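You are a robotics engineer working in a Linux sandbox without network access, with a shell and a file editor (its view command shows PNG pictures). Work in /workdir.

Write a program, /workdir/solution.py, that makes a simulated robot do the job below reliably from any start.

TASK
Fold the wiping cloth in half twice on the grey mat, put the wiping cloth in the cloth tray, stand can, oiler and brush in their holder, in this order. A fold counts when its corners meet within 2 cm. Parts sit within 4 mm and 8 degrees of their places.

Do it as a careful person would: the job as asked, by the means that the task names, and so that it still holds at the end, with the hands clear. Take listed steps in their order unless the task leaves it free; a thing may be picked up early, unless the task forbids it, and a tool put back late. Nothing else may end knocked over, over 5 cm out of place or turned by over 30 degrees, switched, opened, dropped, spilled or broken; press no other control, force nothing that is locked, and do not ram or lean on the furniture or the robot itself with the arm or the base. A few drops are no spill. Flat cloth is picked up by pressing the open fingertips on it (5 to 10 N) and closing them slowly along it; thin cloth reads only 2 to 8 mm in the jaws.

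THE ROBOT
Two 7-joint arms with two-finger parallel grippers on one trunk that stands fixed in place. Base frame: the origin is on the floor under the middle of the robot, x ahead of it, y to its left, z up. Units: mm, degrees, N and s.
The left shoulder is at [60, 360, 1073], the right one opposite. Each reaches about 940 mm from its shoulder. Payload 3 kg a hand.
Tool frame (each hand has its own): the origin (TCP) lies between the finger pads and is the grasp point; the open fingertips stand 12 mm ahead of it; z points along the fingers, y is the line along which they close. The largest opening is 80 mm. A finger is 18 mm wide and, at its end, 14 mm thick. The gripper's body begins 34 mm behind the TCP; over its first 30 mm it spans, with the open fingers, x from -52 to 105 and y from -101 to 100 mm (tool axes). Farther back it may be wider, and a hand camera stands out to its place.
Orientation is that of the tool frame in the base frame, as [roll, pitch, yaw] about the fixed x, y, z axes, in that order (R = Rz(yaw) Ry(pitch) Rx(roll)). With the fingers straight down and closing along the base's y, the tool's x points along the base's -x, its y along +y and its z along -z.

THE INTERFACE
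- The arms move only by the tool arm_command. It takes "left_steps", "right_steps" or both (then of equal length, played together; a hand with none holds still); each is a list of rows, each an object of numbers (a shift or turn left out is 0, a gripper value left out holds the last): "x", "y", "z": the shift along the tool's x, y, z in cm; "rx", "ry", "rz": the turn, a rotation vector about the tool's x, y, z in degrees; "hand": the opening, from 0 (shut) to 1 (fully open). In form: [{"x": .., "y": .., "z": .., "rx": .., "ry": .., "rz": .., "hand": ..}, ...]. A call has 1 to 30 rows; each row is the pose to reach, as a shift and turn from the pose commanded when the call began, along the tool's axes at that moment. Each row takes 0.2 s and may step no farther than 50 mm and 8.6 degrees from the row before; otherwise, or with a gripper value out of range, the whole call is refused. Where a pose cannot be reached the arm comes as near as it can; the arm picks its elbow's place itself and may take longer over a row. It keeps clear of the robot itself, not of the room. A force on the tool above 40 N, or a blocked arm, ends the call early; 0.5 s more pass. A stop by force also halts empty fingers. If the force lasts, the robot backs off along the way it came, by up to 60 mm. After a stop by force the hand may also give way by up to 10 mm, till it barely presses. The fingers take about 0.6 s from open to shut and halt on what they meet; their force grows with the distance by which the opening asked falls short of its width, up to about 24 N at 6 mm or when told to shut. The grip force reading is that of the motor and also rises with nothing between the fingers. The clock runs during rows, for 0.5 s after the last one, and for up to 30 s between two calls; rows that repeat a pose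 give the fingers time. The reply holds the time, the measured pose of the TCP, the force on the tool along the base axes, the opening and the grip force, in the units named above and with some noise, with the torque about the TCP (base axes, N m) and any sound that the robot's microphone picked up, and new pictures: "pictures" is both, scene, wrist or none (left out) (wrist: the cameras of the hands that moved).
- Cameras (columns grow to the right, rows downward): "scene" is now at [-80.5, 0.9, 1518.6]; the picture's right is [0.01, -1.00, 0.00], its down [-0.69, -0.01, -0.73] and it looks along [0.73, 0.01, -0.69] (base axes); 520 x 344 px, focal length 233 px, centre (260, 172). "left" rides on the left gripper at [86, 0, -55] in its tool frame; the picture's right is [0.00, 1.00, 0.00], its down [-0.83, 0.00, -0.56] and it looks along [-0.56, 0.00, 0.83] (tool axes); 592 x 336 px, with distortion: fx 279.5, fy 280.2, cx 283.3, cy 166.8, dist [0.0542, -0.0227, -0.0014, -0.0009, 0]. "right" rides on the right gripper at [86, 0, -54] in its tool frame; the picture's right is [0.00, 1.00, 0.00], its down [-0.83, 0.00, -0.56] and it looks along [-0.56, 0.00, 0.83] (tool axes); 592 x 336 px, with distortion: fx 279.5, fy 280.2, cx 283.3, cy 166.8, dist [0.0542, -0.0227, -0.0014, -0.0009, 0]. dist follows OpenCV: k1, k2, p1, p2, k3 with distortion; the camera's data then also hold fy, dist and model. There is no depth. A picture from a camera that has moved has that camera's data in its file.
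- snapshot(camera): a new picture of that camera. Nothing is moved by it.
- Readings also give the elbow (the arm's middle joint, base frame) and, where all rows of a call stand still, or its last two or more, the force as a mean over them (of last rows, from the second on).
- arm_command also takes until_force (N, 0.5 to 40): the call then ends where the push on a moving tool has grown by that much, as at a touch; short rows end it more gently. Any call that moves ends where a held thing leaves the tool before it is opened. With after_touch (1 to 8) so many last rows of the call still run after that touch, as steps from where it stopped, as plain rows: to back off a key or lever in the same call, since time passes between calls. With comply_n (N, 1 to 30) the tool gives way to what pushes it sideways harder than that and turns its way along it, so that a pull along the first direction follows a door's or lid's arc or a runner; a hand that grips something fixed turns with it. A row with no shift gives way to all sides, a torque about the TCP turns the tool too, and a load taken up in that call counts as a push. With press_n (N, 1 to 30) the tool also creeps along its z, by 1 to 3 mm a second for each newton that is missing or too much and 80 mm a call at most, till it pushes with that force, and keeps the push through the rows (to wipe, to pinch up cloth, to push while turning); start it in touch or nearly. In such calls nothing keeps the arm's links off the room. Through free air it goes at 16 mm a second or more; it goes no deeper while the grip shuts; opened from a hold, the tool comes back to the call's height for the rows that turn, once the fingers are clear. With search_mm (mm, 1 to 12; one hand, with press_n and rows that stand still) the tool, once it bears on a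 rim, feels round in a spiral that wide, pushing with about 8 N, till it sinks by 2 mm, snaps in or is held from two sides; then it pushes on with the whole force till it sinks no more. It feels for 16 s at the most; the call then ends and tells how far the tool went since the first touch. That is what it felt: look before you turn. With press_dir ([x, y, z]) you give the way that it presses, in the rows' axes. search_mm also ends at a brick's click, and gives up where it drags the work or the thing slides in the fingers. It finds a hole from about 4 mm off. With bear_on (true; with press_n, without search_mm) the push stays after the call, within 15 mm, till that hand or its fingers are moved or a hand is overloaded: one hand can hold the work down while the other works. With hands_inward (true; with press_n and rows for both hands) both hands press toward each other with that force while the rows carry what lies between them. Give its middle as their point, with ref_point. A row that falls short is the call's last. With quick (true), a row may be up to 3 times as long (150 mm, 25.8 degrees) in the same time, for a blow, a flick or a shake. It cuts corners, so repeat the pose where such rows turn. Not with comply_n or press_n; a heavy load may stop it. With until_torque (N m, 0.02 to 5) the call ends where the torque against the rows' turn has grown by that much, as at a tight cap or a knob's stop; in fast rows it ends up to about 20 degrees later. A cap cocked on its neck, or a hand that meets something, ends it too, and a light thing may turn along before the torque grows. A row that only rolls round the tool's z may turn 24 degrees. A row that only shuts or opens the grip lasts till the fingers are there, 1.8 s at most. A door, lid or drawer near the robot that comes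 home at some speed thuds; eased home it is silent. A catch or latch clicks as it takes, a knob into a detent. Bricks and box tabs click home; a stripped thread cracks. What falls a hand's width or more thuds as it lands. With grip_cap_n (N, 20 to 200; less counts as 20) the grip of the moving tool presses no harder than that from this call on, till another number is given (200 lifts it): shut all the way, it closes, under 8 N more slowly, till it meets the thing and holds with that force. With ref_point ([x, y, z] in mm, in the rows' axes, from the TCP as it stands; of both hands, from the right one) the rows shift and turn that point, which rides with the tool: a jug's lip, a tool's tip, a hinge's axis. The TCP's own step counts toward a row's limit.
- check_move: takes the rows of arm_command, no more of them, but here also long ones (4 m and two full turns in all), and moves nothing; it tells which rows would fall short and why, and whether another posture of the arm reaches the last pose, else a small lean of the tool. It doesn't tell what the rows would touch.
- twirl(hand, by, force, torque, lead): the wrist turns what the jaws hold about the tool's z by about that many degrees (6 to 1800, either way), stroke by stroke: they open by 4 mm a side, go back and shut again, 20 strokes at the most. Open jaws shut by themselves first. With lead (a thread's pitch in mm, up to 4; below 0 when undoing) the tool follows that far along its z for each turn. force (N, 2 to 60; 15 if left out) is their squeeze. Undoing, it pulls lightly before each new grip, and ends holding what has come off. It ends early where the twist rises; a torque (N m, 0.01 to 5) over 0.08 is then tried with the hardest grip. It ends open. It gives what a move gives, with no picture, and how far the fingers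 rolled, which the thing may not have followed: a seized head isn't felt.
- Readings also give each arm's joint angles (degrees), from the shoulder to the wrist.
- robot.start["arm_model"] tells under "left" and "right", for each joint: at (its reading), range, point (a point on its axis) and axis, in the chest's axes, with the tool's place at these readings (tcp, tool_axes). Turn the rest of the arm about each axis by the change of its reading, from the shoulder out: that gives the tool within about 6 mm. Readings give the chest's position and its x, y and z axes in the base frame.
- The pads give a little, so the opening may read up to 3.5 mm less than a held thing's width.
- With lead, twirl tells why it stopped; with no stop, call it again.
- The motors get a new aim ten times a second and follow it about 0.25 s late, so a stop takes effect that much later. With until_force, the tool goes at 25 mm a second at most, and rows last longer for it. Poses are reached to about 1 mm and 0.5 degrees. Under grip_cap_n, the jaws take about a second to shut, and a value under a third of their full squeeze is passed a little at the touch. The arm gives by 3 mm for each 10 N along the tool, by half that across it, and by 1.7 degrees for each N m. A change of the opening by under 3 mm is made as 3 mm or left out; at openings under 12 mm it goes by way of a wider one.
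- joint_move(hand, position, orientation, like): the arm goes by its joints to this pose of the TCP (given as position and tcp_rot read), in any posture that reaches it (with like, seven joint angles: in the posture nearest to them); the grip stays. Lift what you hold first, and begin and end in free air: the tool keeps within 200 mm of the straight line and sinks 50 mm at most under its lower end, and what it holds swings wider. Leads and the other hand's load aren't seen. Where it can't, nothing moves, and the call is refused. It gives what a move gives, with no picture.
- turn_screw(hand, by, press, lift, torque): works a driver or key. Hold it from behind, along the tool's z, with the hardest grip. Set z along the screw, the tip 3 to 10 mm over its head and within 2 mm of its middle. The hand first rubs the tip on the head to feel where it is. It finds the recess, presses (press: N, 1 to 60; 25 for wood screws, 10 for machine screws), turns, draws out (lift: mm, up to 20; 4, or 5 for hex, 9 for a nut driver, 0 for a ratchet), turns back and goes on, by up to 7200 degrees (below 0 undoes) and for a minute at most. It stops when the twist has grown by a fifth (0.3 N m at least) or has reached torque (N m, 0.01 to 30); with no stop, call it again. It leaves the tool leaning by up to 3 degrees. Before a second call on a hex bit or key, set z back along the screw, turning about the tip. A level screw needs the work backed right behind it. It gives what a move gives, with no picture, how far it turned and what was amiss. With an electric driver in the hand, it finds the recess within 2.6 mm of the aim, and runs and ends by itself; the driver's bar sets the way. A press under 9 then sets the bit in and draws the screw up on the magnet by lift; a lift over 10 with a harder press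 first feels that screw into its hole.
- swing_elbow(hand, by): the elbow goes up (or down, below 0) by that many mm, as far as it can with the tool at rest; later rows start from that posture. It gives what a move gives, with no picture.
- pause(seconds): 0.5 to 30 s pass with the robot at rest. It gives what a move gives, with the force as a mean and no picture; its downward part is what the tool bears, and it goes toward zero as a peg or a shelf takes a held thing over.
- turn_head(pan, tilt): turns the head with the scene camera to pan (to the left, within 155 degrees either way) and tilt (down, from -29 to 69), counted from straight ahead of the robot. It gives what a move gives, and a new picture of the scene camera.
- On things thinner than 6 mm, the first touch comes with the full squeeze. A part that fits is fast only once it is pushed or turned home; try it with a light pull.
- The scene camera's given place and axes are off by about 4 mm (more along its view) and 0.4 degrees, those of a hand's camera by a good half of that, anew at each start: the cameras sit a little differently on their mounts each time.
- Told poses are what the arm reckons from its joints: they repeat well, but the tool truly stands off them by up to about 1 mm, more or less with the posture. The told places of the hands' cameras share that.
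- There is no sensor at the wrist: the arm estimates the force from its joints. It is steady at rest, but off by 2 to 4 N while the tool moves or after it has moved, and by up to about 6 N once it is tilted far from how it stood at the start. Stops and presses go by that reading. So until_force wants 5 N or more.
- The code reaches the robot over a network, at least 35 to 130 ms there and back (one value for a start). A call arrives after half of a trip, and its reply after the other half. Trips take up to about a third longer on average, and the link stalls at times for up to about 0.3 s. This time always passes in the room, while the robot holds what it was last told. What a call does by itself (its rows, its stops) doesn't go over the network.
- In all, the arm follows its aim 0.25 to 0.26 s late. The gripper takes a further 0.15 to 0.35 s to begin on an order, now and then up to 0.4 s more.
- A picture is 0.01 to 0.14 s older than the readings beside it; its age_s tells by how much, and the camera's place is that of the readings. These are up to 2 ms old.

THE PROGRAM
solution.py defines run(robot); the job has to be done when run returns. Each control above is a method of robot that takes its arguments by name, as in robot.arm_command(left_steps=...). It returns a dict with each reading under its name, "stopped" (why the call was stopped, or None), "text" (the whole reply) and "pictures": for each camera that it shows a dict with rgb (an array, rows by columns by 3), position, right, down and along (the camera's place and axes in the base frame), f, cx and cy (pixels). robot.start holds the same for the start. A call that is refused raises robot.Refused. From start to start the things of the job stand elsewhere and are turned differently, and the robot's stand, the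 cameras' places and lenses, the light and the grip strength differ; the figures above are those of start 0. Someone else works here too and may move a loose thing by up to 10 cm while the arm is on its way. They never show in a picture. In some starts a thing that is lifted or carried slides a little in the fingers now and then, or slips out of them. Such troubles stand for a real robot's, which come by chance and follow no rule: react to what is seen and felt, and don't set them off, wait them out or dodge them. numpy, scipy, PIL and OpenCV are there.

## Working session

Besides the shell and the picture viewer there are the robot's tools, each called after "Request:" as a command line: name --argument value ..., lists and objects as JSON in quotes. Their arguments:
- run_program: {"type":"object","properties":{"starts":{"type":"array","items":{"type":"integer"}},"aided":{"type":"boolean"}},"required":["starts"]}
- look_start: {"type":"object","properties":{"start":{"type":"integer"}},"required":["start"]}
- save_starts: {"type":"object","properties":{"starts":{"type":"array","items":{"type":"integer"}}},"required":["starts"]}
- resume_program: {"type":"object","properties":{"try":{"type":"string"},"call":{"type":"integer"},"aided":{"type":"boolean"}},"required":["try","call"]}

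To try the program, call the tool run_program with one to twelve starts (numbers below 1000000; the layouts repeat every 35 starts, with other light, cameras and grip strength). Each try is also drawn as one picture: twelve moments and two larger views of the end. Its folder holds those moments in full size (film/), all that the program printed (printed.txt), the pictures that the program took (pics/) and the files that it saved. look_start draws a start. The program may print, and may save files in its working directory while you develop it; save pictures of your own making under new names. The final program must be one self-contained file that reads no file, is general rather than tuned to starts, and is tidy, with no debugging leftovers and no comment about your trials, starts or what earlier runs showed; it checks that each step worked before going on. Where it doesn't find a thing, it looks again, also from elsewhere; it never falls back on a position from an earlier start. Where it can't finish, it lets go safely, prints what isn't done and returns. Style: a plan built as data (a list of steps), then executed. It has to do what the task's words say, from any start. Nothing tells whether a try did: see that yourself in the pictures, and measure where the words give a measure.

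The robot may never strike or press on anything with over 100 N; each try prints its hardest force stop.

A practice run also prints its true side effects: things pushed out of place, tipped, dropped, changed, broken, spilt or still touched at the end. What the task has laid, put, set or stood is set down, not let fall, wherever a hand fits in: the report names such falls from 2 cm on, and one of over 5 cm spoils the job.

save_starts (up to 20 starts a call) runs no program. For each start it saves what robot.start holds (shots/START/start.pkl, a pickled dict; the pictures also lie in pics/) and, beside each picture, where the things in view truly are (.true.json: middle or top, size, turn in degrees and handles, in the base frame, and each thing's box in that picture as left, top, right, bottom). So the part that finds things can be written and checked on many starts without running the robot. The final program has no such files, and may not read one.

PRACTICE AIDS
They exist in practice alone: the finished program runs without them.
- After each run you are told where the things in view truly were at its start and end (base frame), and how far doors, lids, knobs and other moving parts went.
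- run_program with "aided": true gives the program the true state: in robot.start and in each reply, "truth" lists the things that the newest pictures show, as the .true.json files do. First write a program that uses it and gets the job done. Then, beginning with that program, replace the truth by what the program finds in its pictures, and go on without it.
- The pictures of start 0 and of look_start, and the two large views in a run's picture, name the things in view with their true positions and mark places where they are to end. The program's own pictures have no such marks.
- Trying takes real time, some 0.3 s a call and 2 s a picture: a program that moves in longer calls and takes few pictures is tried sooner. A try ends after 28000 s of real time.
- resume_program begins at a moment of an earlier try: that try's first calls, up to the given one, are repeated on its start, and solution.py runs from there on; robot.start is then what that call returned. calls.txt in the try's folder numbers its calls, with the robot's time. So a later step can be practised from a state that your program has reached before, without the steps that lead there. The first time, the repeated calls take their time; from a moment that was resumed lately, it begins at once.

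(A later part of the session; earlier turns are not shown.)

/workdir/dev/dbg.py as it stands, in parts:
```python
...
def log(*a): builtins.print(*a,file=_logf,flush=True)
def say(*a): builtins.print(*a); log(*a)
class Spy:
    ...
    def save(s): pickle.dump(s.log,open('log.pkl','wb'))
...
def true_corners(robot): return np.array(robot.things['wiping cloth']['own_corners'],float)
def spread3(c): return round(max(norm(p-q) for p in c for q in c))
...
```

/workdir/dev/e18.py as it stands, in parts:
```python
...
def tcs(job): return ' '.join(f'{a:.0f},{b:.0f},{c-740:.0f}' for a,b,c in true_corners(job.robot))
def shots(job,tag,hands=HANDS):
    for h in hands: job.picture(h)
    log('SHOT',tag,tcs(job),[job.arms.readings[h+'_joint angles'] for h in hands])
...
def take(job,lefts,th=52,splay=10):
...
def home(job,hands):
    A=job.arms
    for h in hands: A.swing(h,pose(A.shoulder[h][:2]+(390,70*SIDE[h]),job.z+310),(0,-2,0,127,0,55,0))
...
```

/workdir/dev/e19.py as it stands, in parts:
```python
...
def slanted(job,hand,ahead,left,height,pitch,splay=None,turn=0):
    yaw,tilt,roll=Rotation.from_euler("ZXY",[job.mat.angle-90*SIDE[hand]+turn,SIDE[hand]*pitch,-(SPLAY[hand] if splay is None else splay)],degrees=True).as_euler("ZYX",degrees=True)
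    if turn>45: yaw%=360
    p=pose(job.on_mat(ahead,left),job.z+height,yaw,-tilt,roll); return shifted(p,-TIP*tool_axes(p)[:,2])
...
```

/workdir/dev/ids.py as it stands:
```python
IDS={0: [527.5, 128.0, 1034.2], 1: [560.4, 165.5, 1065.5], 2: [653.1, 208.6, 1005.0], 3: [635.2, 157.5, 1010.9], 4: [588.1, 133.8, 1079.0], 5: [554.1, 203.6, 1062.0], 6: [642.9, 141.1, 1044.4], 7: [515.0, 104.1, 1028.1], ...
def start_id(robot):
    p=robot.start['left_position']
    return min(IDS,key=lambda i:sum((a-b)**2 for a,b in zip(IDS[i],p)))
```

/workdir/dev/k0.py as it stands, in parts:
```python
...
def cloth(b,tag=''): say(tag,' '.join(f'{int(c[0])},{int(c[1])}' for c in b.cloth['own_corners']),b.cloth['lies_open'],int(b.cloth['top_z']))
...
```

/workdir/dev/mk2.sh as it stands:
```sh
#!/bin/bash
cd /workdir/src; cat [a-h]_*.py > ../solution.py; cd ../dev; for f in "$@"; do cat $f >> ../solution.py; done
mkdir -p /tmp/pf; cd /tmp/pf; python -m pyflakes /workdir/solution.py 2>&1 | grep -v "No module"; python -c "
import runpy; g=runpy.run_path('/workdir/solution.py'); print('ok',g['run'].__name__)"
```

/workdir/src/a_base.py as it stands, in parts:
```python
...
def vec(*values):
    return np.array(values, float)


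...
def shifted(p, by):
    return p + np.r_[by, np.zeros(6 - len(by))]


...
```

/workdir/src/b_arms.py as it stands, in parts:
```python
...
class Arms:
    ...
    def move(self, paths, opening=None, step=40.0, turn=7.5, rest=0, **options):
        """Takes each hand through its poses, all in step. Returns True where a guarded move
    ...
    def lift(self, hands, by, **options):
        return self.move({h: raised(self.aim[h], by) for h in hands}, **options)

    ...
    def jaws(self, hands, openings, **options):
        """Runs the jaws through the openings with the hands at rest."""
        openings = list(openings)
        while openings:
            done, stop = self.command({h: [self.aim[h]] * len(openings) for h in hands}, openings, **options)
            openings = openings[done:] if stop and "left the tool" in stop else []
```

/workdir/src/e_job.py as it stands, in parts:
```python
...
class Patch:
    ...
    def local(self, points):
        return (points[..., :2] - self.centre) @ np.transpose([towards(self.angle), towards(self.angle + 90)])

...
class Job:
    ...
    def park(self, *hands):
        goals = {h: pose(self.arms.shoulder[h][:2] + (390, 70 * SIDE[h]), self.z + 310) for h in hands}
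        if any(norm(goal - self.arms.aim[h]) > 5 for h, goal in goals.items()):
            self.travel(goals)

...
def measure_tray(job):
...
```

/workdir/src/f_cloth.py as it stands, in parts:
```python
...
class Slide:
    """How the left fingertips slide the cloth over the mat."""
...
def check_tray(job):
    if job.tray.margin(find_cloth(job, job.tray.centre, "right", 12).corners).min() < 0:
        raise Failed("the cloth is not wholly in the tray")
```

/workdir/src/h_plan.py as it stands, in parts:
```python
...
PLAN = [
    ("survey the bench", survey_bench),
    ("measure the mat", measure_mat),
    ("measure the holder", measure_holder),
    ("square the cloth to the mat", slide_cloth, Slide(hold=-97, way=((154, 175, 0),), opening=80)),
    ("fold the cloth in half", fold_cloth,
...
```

Request:
run_program --starts '[0,1,2,3,4,5,6,7,8,9]' --aided true

```text
start 0: the program ran to its end; ended at 229 s after 103 calls; force stops 0; side effects: none; picture: runs/027_start0/film.png
truly, at the start (base frame, mm): wiping cloth middle [765.0, 195.0, 742.0], its own corners [[604.0, 327.0, 741.0], [633.0, 33.0, 741.0], [926.0, 79.0, 741.0], [899.0, 343.0, 741.0]], 95% lying open; grey mat top [760.0, 200.0, 740.0], turned -90.0 degrees; cloth tray top [818.0, -135.0, 744.0], turned -90.0 degrees; cleaner can middle [654.0, -308.0, 802.0], turned -65.0 degrees; oiler middle [858.0, -324.0, 792.0], turned -79.0 degrees; dusting brush middle [785.0, -331.0, 799.0], turned -78.0 degrees
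truly, at the end (base frame, mm): wiping cloth middle [807.0, -120.0, 748.0], its own corners [[872.0, -38.0, 747.0], [874.0, -41.0, 747.0], [873.0, -42.0, 745.0], [850.0, -51.0, 750.0]], 26% lying open; grey mat top [760.0, 200.0, 740.0], turned -90.0 degrees; cloth tray top [818.0, -135.0, 744.0], turned -90.0 degrees; cleaner can middle [654.0, -308.0, 802.0], turned -65.0 degrees; oiler middle [858.0, -324.0, 792.0], turned -79.0 degrees; dusting brush middle [785.0, -331.0, 799.0], turned -78.0 degrees
old
over 18 [3.2, 2.8] | 831,-2,4 829,0,3 827,3,1 829,1,6
fold 4 148 293 turn 4 turn 8 put  26 146 147

start 1: the program ran to its end; ended at 253 s after 111 calls; force stops 0; side effects: none; picture: runs/027_start1/film.png
truly, at the start (base frame, mm): wiping cloth middle [765.0, 195.0, 742.0], its own corners [[604.0, 327.0, 741.0], [633.0, 33.0, 741.0], [926.0, 79.0, 741.0], [899.0, 343.0, 741.0]], 95% lying open; grey mat top [760.0, 200.0, 740.0], turned -90.0 degrees; cloth tray top [818.0, -135.0, 744.0], turned -90.0 degrees; cleaner can middle [628.0, -323.0, 802.0], turned -94.0 degrees; oiler middle [731.0, -333.0, 792.0], turned -125.0 degrees; dusting brush middle [849.0, -315.0, 799.0], turned -89.0 degrees; cloth tray middle [818.0, -135.0, 755.0], turned -90.0 degrees
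truly, at the end (base frame, mm): wiping cloth middle [814.0, -133.0, 757.0], its own corners [[869.0, -192.0, 746.0], [869.0, -185.0, 745.0], [859.0, -181.0, 745.0], [880.0, -199.0, 745.0]], 21% lying open; grey mat top [760.0, 200.0, 740.0], turned -90.0 degrees; cloth tray top [818.0, -135.0, 744.0], turned -90.0 degrees; cleaner can middle [628.0, -323.0, 802.0], turned -94.0 degrees; oiler middle [731.0, -333.0, 792.0], turned -125.0 degrees; dusting brush middle [849.0, -315.0, 799.0], turned -89.0 degrees
near
over 19 [3.7, 3.4] | 827,3,4 824,2,3 823,6,1 826,6,6
[(5.1, 24)] | 869,-192,6 869,-185,5 859,-181,5 880,-199,5 mid [1.3 2.4]
fold 5 148 294 turn 6 turn 6

start 2: the program ran to its end; ended at 229 s after 103 calls; force stops 0; side effects: none; picture: runs/027_start2/film.png
truly, at the start (base frame, mm): wiping cloth middle [765.0, 195.0, 742.0], its own corners [[604.0, 327.0, 741.0], [633.0, 33.0, 741.0], [926.0, 79.0, 741.0], [899.0, 343.0, 741.0]], 95% lying open; grey mat top [760.0, 200.0, 740.0], turned -90.0 degrees; cloth tray top [818.0, -135.0, 744.0], turned -90.0 degrees; cleaner can middle [600.0, -264.0, 802.0], turned -120.0 degrees; oiler middle [651.0, -328.0, 792.0], turned -87.0 degrees; dusting brush middle [716.0, -311.0, 799.0], turned -97.0 degrees; cloth tray middle [818.0, -135.0, 755.0], turned -90.0 degrees
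truly, at the end (base frame, mm): wiping cloth middle [812.0, -118.0, 747.0], its own corners [[877.0, -39.0, 748.0], [878.0, -41.0, 747.0], [876.0, -42.0, 745.0], [883.0, -54.0, 750.0]], 26% lying open; grey mat top [760.0, 200.0, 740.0], turned -90.0 degrees; cloth tray top [818.0, -135.0, 744.0], turned -90.0 degrees; cleaner can middle [600.0, -264.0, 802.0], turned -120.0 degrees; oiler middle [651.0, -328.0, 792.0], turned -87.0 degrees; dusting brush middle [716.0, -311.0, 799.0], turned -97.0 degrees
old
over 19 [3.6, 2.7] | 828,1,4 825,0,3 823,3,1 827,3,6
fold 4 148 295 turn 5 turn 6 put  16 149 147

start 3: the program ran to its end; ended at 251 s after 112 calls; force stops 0; side effects: none; picture: runs/027_start3/film.png
truly, at the start (base frame, mm): wiping cloth middle [765.0, 195.0, 742.0], its own corners [[604.0, 327.0, 741.0], [633.0, 33.0, 741.0], [926.0, 79.0, 741.0], [899.0, 343.0, 741.0]], 95% lying open; grey mat top [760.0, 200.0, 740.0], turned -90.0 degrees; cloth tray top [818.0, -135.0, 744.0], turned -90.0 degrees; cleaner can middle [596.0, -336.0, 802.0], turned -70.0 degrees; oiler middle [828.0, -326.0, 792.0], turned -91.0 degrees; dusting brush middle [704.0, -327.0, 799.0], turned -98.0 degrees; cloth tray middle [818.0, -135.0, 755.0], turned -90.0 degrees
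truly, at the end (base frame, mm): wiping cloth middle [820.0, -138.0, 749.0], its own corners [[892.0, -209.0, 748.0], [891.0, -210.0, 746.0], [888.0, -206.0, 745.0], [889.0, -208.0, 750.0]], 26% lying open; grey mat top [760.0, 200.0, 740.0], turned -90.0 degrees; cloth tray top [818.0, -135.0, 744.0], turned -90.0 degrees; cleaner can middle [596.0, -336.0, 802.0], turned -70.0 degrees; oiler middle [828.0, -326.0, 792.0], turned -91.0 degrees; dusting brush middle [704.0, -327.0, 799.0], turned -98.0 degrees
rim
over 21 [4.3, 3.1] | 827,1,4 823,0,3 820,3,1 825,5,6
[(5.7, 16)] | 892,-209,8 891,-210,6 888,-206,5 889,-208,10 mid [-0.4 -1.5]
fold 6 149 296 turn 6 turn 7

start 4: the program ran to its end; ended at 226 s after 100 calls; force stops 0; side effects: ck cloth is still touched; picture: runs/027_start4/film.png
truly, at the start (base frame, mm): wiping cloth middle [765.0, 195.0, 742.0], its own corners [[604.0, 327.0, 741.0], [633.0, 33.0, 741.0], [926.0, 79.0, 741.0], [899.0, 343.0, 741.0]], 95% lying open; grey mat top [760.0, 200.0, 740.0], turned -90.0 degrees; cloth tray top [818.0, -135.0, 744.0], turned -90.0 degrees; cleaner can middle [586.0, -308.0, 802.0], turned -89.0 degrees; oiler middle [734.0, -287.0, 792.0], turned -116.0 degrees; dusting brush middle [706.0, -337.0, 799.0], turned -56.0 degrees; cloth tray middle [818.0, -135.0, 755.0], turned -90.0 degrees
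truly, at the end (base frame, mm): wiping cloth middle [769.0, 20.0, 866.0], its own corners [[815.0, -29.0, 792.0], [800.0, -40.0, 793.0], [796.0, -44.0, 797.0], [821.0, -22.0, 797.0]], 7% lying open; grey mat top [760.0, 200.0, 740.0], turned -90.0 degrees; cloth tray top [818.0, -135.0, 744.0], turned -90.0 degrees; cleaner can middle [586.0, -308.0, 802.0], turned -89.0 degrees; oiler middle [734.0, -287.0, 792.0], turned -116.0 degrees; dusting brush middle [706.0, -337.0, 799.0], turned -56.0 degrees; cloth tray middle [818.0, -135.0, 755.0], turned -90.0 degrees
side
over 18 [3.4, 3.1] | 828,3,3 825,1,3 823,4,1 827,5,5
ERROR put Failed("a pose is out of the arm's reach")
fold 4 147 293 turn 5 turn 5

start 5: the program ran to its end; ended at 231 s after 103 calls; force stops 0; side effects: none; picture: runs/027_start5/film.png
truly, at the start (base frame, mm): wiping cloth middle [765.0, 195.0, 742.0], its own corners [[604.0, 327.0, 741.0], [633.0, 33.0, 741.0], [926.0, 79.0, 741.0], [899.0, 343.0, 741.0]], 95% lying open; grey mat top [760.0, 200.0, 740.0], turned -90.0 degrees; cloth tray top [818.0, -135.0, 744.0], turned -90.0 degrees; cleaner can middle [646.0, -328.0, 802.0], turned -85.0 degrees; oiler middle [732.0, -332.0, 792.0], turned -68.0 degrees; dusting brush middle [739.0, -285.0, 799.0], turned -76.0 degrees
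truly, at the end (base frame, mm): wiping cloth middle [812.0, -120.0, 749.0], its own corners [[875.0, -38.0, 748.0], [882.0, -41.0, 746.0], [880.0, -44.0, 745.0], [854.0, -51.0, 750.0]], 26% lying open; grey mat top [760.0, 200.0, 740.0], turned -90.0 degrees; cloth tray top [818.0, -135.0, 744.0], turned -90.0 degrees; cleaner can middle [646.0, -328.0, 802.0], turned -85.0 degrees; oiler middle [732.0, -332.0, 792.0], turned -68.0 degrees; dusting brush middle [739.0, -285.0, 799.0], turned -76.0 degrees
old
over 19 [3.2, 3.4] | 831,3,3 825,0,3 822,3,1 830,9,6
fold 7 148 294 turn 8 turn 11 put  30 147 149

start 6: the program ran to its end; ended at 242 s after 111 calls; force stops 0; side effects: none; picture: runs/027_start6/film.png
truly, at the start (base frame, mm): wiping cloth middle [765.0, 195.0, 742.0], its own corners [[604.0, 327.0, 741.0], [633.0, 33.0, 741.0], [926.0, 79.0, 741.0], [899.0, 343.0, 741.0]], 95% lying open; grey mat top [760.0, 200.0, 740.0], turned -90.0 degrees; cloth tray top [818.0, -135.0, 744.0], turned -90.0 degrees; cleaner can middle [593.0, -320.0, 802.0], turned -77.0 degrees; oiler middle [790.0, -349.0, 792.0], turned -107.0 degrees; dusting brush middle [780.0, -280.0, 799.0], turned -112.0 degrees; cloth tray middle [818.0, -135.0, 755.0], turned -90.0 degrees
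truly, at the end (base frame, mm): wiping cloth middle [808.0, -136.0, 756.0], its own corners [[875.0, -191.0, 745.0], [860.0, -174.0, 745.0], [852.0, -175.0, 745.0], [880.0, -196.0, 755.0]], 24% lying open; grey mat top [760.0, 200.0, 740.0], turned -90.0 degrees; cloth tray top [818.0, -135.0, 744.0], turned -90.0 degrees; cleaner can middle [593.0, -320.0, 802.0], turned -77.0 degrees; oiler middle [790.0, -349.0, 792.0], turned -107.0 degrees; dusting brush middle [780.0, -280.0, 799.0], turned -112.0 degrees
near
over 17 [2.7, 3.1] | 836,3,3 825,1,3 824,5,1 834,5,6
[(4.0, 40)] | 875,-191,5 860,-174,5 852,-175,5 880,-196,15 mid [-3.7 -1.7]
fold 5 149 296 turn 5 turn 12

start 7: the program ran to its end; ended at 229 s after 103 calls; force stops 0; side effects: none; picture: runs/027_start7/film.png
truly, at the start (base frame, mm): wiping cloth middle [765.0, 195.0, 742.0], its own corners [[604.0, 327.0, 741.0], [633.0, 33.0, 741.0], [926.0, 79.0, 741.0], [899.0, 343.0, 741.0]], 95% lying open; grey mat top [760.0, 200.0, 740.0], turned -90.0 degrees; cloth tray top [818.0, -135.0, 744.0], turned -90.0 degrees; cleaner can middle [611.0, -287.0, 802.0], turned -114.0 degrees; oiler middle [692.0, -314.0, 792.0], turned -59.0 degrees; dusting brush middle [764.0, -346.0, 799.0], turned -54.0 degrees
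truly, at the end (base frame, mm): wiping cloth middle [810.0, -121.0, 748.0], its own corners [[869.0, -37.0, 748.0], [875.0, -41.0, 747.0], [874.0, -43.0, 745.0], [861.0, -49.0, 750.0]], 25% lying open; grey mat top [760.0, 200.0, 740.0], turned -90.0 degrees; cloth tray top [818.0, -135.0, 744.0], turned -90.0 degrees; cleaner can middle [611.0, -287.0, 802.0], turned -114.0 degrees; oiler middle [692.0, -314.0, 792.0], turned -59.0 degrees; dusting brush middle [764.0, -346.0, 799.0], turned -54.0 degrees
old
over 17 [3.2, 3.0] | 833,7,3 829,4,3 827,7,1 832,10,6
fold 4 147 292 turn 5 turn 8 put  16 146 146

start 8: the program ran to its end; ended at 238 s after 111 calls; force stops 0; side effects: none; picture: runs/027_start8/film.png
truly, at the start (base frame, mm): wiping cloth middle [765.0, 195.0, 742.0], its own corners [[604.0, 327.0, 741.0], [633.0, 33.0, 741.0], [926.0, 79.0, 741.0], [899.0, 343.0, 741.0]], 95% lying open; grey mat top [760.0, 200.0, 740.0], turned -90.0 degrees; cloth tray top [818.0, -135.0, 744.0], turned -90.0 degrees; cleaner can middle [646.0, -303.0, 802.0], turned -76.0 degrees; oiler middle [798.0, -352.0, 792.0], turned -103.0 degrees; dusting brush middle [818.0, -302.0, 799.0], turned -71.0 degrees; cloth tray middle [818.0, -135.0, 755.0], turned -90.0 degrees
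truly, at the end (base frame, mm): wiping cloth middle [816.0, -134.0, 750.0], its own corners [[889.0, -204.0, 746.0], [887.0, -205.0, 745.0], [884.0, -176.0, 745.0], [886.0, -201.0, 749.0]], 26% lying open; grey mat top [760.0, 200.0, 740.0], turned -90.0 degrees; cloth tray top [818.0, -135.0, 744.0], turned -90.0 degrees; cleaner can middle [646.0, -303.0, 802.0], turned -76.0 degrees; oiler middle [798.0, -352.0, 792.0], turned -103.0 degrees; dusting brush middle [818.0, -302.0, 799.0], turned -71.0 degrees
rim
over 17 [3.5, 3.1] | 834,4,3 829,2,3 827,5,1 833,9,6
[(5.9, 15)] | 889,-204,6 887,-205,5 884,-176,5 886,-201,9 mid [-0.9 -0.4]
fold 6 147 293 turn 8 turn 9

start 9: the program ran to its end; ended at 218 s after 100 calls; force stops 0; side effects: ck cloth is still touched; picture: runs/027_start9/film.png
truly, at the start (base frame, mm): wiping cloth middle [765.0, 195.0, 742.0], its own corners [[604.0, 327.0, 741.0], [633.0, 33.0, 741.0], [926.0, 79.0, 741.0], [899.0, 343.0, 741.0]], 95% lying open; grey mat top [760.0, 200.0, 740.0], turned -90.0 degrees; cloth tray top [818.0, -135.0, 744.0], turned -90.0 degrees; cleaner can middle [641.0, -308.0, 802.0], turned -69.0 degrees; oiler middle [719.0, -327.0, 792.0], turned -75.0 degrees; dusting brush middle [799.0, -278.0, 799.0], turned -113.0 degrees
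truly, at the end (base frame, mm): wiping cloth middle [769.0, 19.0, 872.0], its own corners [[818.0, -29.0, 798.0], [806.0, -36.0, 798.0], [801.0, -40.0, 802.0], [826.0, -16.0, 803.0]], 7% lying open; grey mat top [760.0, 200.0, 740.0], turned -90.0 degrees; cloth tray top [818.0, -135.0, 744.0], turned -90.0 degrees; cleaner can middle [641.0, -308.0, 802.0], turned -69.0 degrees; oiler middle [719.0, -327.0, 792.0], turned -75.0 degrees; dusting brush middle [799.0, -278.0, 799.0], turned -113.0 degrees; cloth tray middle [818.0, -135.0, 755.0], turned -90.0 degrees
side
over 16 [3.0, 3.0] | 835,4,4 830,4,3 828,7,1 834,7,6
ERROR put Failed("a pose is out of the arm's reach")
fold 4 146 291 turn 4 turn 8
```

```bash
cd /workdir; grep SHOT runs/027_start[1368]/log.txt | cut -c10-190 | grep -v "\], \["; grep -h "SHOT" runs/027_start[01]/log.txt | grep "\], \[" ; cd dev; python - <<'E'
import glob
from PIL import Image, ImageDraw
im=Image.new('RGB',(6*296,4*168+0))
im=Image.new('RGB',(4*444,6*252))
for c,k in enumerate((1,6,3,8)):
    fs=sorted(glob.glob(f'/workdir/runs/027_start{k}/pics/*.png'))[-6:]
    for r,f in enumerate(fs):
        a=Image.open(f).convert('RGB')
        a=a.resize((444,252),Image.LANCZOS) if r<5 else a.crop((148,60,444,228)).resize((444,252),Image.LANCZOS)
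        ImageDraw.Draw(a).text((3,3),f'{k} '+f[-13:],fill=(255,0,0)); im.paste(a,(c*444,r*252))
im.save('/workdir/pics/m.png')
E
```

```text
start1/log.txt:SHOT under 678,13,4 674,12,3 673,15,1 675,16,6 [[14.3, 51.9, 36.5, 108.4, -119.6, 56.9, 43.9]]
start1/log.txt:SHOT shut 676,14,3 673,12,3 672,15,1 673,17,5 [[15.5, 52.7, 35.9, 109.4, -121.0, 58.0, 46.3]]
start1/log.txt:SHOT hang 650,22,49 637,30,49 633,29,52 659,21,55 [[-1.2, 52.3, 54.5, 85.3, -60.0, 59.7, -21.2]]
start1/log.txt:SHOT over 883,-187,15 872,-179,13 868,-179,16 893,-190,22 [[-7.3, 69.5, 46.9, 55.2, -63.0, 51.1, -49.4]]
start1/log.txt:SHOT laid 869,-192,6 869,-185,5 859,-181,5 880,-198,5 [[-15.7, 68.7, 47.8, 77.7, -62.1, 52.0, -42.4]]
start1/log.txt:SHOT free 869,-192,6 869,-185,5 859,-181,5 880,-199,5 [[-17.7, 63.3, 50.1, 81.2, -58.8, 54.9, -43.0]]
start3/log.txt:SHOT under 676,10,4 672,9,3 670,12,1 674,14,6 [[14.4, 51.7, 36.1, 108.6, -119.7, 56.4, 44.2]]
start3/log.txt:SHOT shut 674,12,4 672,9,3 669,13,1 671,16,6 [[15.7, 52.5, 35.4, 109.8, -121.4, 57.8, 47.0]]
start3/log.txt:SHOT hang 650,19,52 632,29,51 629,29,54 656,20,58 [[-1.4, 52.4, 54.8, 85.4, -60.4, 59.6, -21.6]]
start3/log.txt:SHOT over 956,-176,1 948,-153,1 941,-154,2 976,-187,1 [[-1.0, 78.9, 34.7, 43.1, -84.0, 25.7, -30.4]]
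start3/log.txt:SHOT laid 892,-209,8 891,-210,6 888,-206,5 890,-207,10 [[-16.3, 69.5, 48.5, 77.4, -62.6, 52.4, -43.1]]
start3/log.txt:SHOT free 892,-209,8 891,-210,6 888,-206,5 889,-208,10 [[-19.1, 64.6, 52.0, 81.3, -61.2, 55.4, -42.8]]
start6/log.txt:SHOT under 673,10,3 662,8,3 661,13,1 670,13,5 [[13.8, 51.1, 36.7, 109.4, -119.9, 56.5, 44.1]]
start6/log.txt:SHOT shut 670,11,3 661,8,3 661,13,1 667,13,6 [[15.2, 52.1, 36.1, 110.3, -121.2, 58.0, 46.8]]
start6/log.txt:SHOT hang 653,20,58 638,30,60 633,29,62 661,18,64 [[-1.6, 52.4, 55.6, 85.2, -60.5, 60.6, -21.1]]
start6/log.txt:SHOT over 875,-175,20 868,-169,21 862,-168,24 883,-181,26 [[-7.7, 69.6, 48.4, 55.6, -64.6, 51.5, -49.1]]
start6/log.txt:SHOT laid 875,-191,5 859,-173,5 852,-175,5 881,-193,12 [[-15.4, 68.0, 47.5, 78.4, -61.3, 51.7, -42.6]]
start6/log.txt:SHOT free 875,-191,5 860,-174,5 852,-175,5 880,-196,15 [[-18.3, 63.1, 51.0, 82.1, -59.8, 54.7, -42.5]]
start8/log.txt:SHOT under 678,12,3 673,11,3 670,13,1 676,17,6 [[14.9, 52.0, 35.7, 107.7, -119.3, 56.0, 44.0]]
start8/log.txt:SHOT shut 676,13,3 672,11,3 669,13,1 673,18,6 [[16.6, 52.9, 35.1, 108.6, -120.4, 58.0, 46.3]]
start8/log.txt:SHOT hang 659,17,53 639,27,51 636,27,55 664,20,59 [[-1.1, 53.1, 55.1, 84.5, -60.8, 60.2, -21.0]]
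start8/log.txt:SHOT over 957,-181,1 948,-164,1 942,-162,1 976,-190,3 [[-1.4, 77.9, 35.1, 45.0, -86.1, 26.6, -28.1]]
start8/log.txt:SHOT laid 889,-203,6 887,-205,5 884,-176,5 888,-200,9 [[-16.2, 69.3, 48.6, 78.0, -63.1, 52.4, -42.1]]
start8/log.txt:SHOT free 889,-204,6 887,-205,5 884,-176,5 886,-201,9 [[-18.3, 63.6, 50.8, 81.9, -60.2, 54.7, -42.3]]
SHOT under 531,6,14 828,1,3 826,4,1 529,9,13 [[-17.8, 40.2, 40.5, 134.4, -147.2, 49.6, 55.7], [4.6, 45.7, 35.6, 119.4, -136.0, 48.1, 54.7]]
SHOT shut 532,7,20 825,-1,3 824,2,1 531,10,19 [[-16.9, 41.7, 39.9, 136.0, -148.8, 52.8, 57.6], [5.7, 46.9, 35.3, 120.6, -137.5, 50.8, 57.1]]
SHOT peak 680,3,88 825,-1,3 824,3,1 679,6,88 [[-16.1, 43.3, 34.4, 109.8, -98.7, 22.6, 4.5], [-2.7, 52.4, 36.4, 96.8, -92.0, 26.8, 3.3]]
SHOT laid 790,1,35 829,0,2 828,3,1 789,4,35 [[-13.7, 67.5, 40.6, 79.2, -68.9, 36.6, -36.1], [1.2, 77.5, 43.7, 60.6, -64.6, 40.6, -37.0]]
SHOT under 531,4,13 828,5,3 826,8,1 529,8,12 [[-4.2, 35.0, 28.9, 133.2, -145.9, 45.2, 63.4], [4.0, 45.9, 35.9, 119.7, -136.9, 48.3, 55.0]]
SHOT shut 532,6,18 825,3,3 824,6,1 531,9,17 [[-3.5, 36.5, 28.8, 134.8, -147.0, 48.3, 65.1], [5.2, 47.0, 35.6, 120.8, -137.2, 50.8, 56.5]]
SHOT peak 679,6,90 825,3,3 824,6,1 677,10,91 [[-4.1, 38.9, 20.1, 109.9, -93.0, 14.3, 6.0], [-1.9, 51.7, 35.6, 97.0, -91.6, 26.3, 4.0]]
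SHOT laid 790,6,33 827,3,3 825,7,1 788,10,34 [[-8.5, 62.8, 31.4, 81.3, -58.6, 31.2, -39.2], [1.8, 77.6, 43.2, 60.2, -64.0, 40.1, -37.0]]
```

View /workdir/pics/m.png

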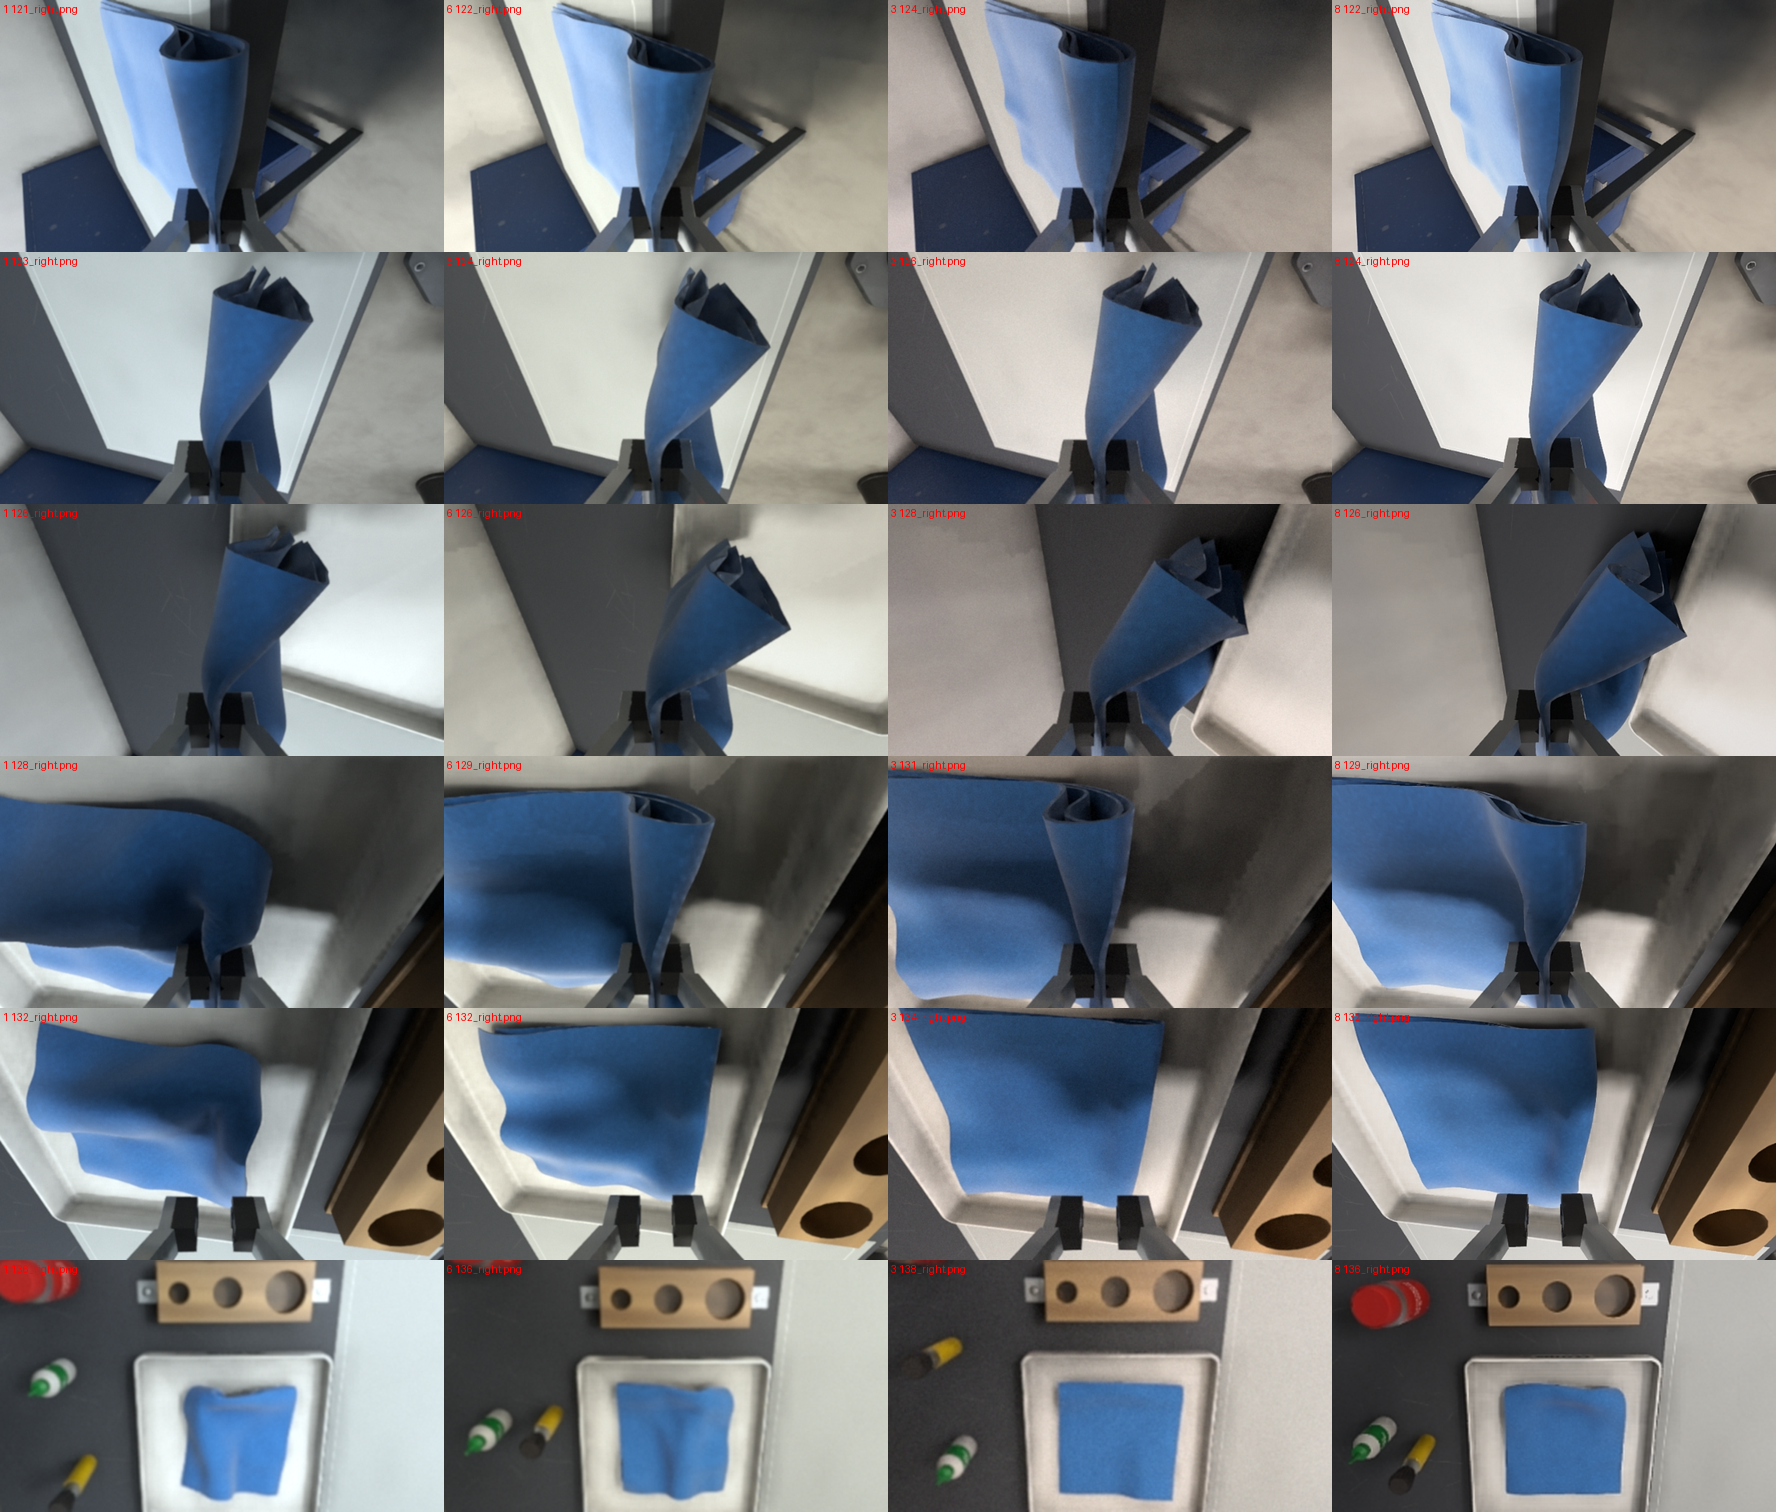

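```bash
cd /workdir; cat > dev/e20.py <<'E'
def carry(job,mode):
    A=job.arms; cl=job.cloth; c0=tcs(job); job.park('left'); measure_tray(job); job.park('right'); h='right'
    loc=job.mat.local(cl.corners)+vec(*job.mat.size)/2; left=loc[:,1].mean(); log('LOC',loc.ravel())
    g=take(job,{'right':left},splay=0)
    tx,ty=job.mat.local(job.tray.centre)+vec(*job.mat.size)/2
    def one(*pts): return {'right':[slanted(job,'right',*p[:4],0,*p[4:]) for p in pts]}
    A.move(one((edge,left,40,50),(edge+40,left,130,35),(edge+90,left,190,25)),step=15,turn=4); shots(job,'hang',['right']); out=vec(1,0)
    if mode=='direct':
        A.move(one((tx-60,ty,190,25),(tx-60,ty,150,25)),step=20,turn=4,rest=2); shots(job,'over',['right'])
        A.move(one((tx-20,ty,90,25),(tx+45,ty,22,20)),step=10,turn=4,rest=1)
    if mode=='farrim':
        A.move(one((tx-150,ty,190,25),(tx-130,ty,160,25)),step=20,turn=4,rest=2); shots(job,'over',['right'])
        A.move(one((tx-70,ty,100,25),(tx-10,ty,55,22),(tx+45,ty,22,20)),step=10,turn=4,rest=1)
    if mode=='rim':
        A.move(one((tx+140,ty,185,50),(tx+140,ty,150,50)),step=20,turn=4,rest=2); shots(job,'over',['right'])
        A.move(one((tx+70,ty,85,35),(tx,ty,50,20),(tx-48,ty,22,8)),step=10,turn=4,rest=1); out=vec(-1,0)
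    shots(job,'laid',['right'])
    A.jaws(['right'],[16]*3)
    A.move({h:[shifted(A.aim[h],(*8*out,8)),shifted(A.aim[h],(*12*out,50))]},step=8); shots(job,'free',[h])
    A.lift([h],170); home(job,[h]); check_tray(job)
    say([a for a,b in g],'|',tcs(job),'mid',job.cloth.centre-job.tray.centre,'SPREAD',spread3(true_corners(job.robot)))
def setup(job):
    k=start_id(job.robot); mode,end=[('direct','spine'),('farrim','spine'),('direct','open'),('farrim','open'),('rim','spine')][k%5 if k<10 else (1,3)[k%2]]; say(mode,end)
    a=(75,32,16,20,8)
    PLAN[5]=('turn',slide_cloth,Slide(hold=0,way=((142,175,15),(153,165,75),(153,135,90),(121,92,90)),opening=80))
    PLAN[6]=('f2',fold2,*a)
    if end=='open': PLAN[7]=('turn',slide_cloth,Slide(hold=0,way=((180,115,-15),(140,115,-75),(110,110,-90),(44,100,-90)),opening=60))
    else: PLAN[7]=('turn',slide_cloth,Slide(hold=-15,way=((44,100,0),),opening=70))
    PLAN[8]=('put',carry,mode)
E
cat > dev/grid.py <<'E'
import glob,sys
from PIL import Image, ImageDraw
run=sys.argv[1]; ks=sys.argv[2].split(','); idx=[int(i) for i in sys.argv[3].split(',')]; W=min(444,1776//len(ks)); H=W*336//592
im=Image.new('RGB',(len(ks)*W,len(idx)*H))
for c,k in enumerate(ks):
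    fs=sorted(glob.glob(f'/workdir/runs/{run}_start{k}/pics/*.png'))
    for r,i in enumerate(idx):
        f=fs[i]; a=Image.open(f).convert('RGB')
        a=(a if i!=-1 else a.crop((148,60,444,228))).resize((W,H),Image.LANCZOS)
        ImageDraw.Draw(a).text((3,3),f'{k} '+f[-13:],fill=(255,0,0)); im.paste(a,(c*W,r*H))
im.save('/workdir/pics/m.png')
E
cd dev; ./mk2.sh dbg.py ids.py e18.py e19.py e20.py
```

```text
ok run
```

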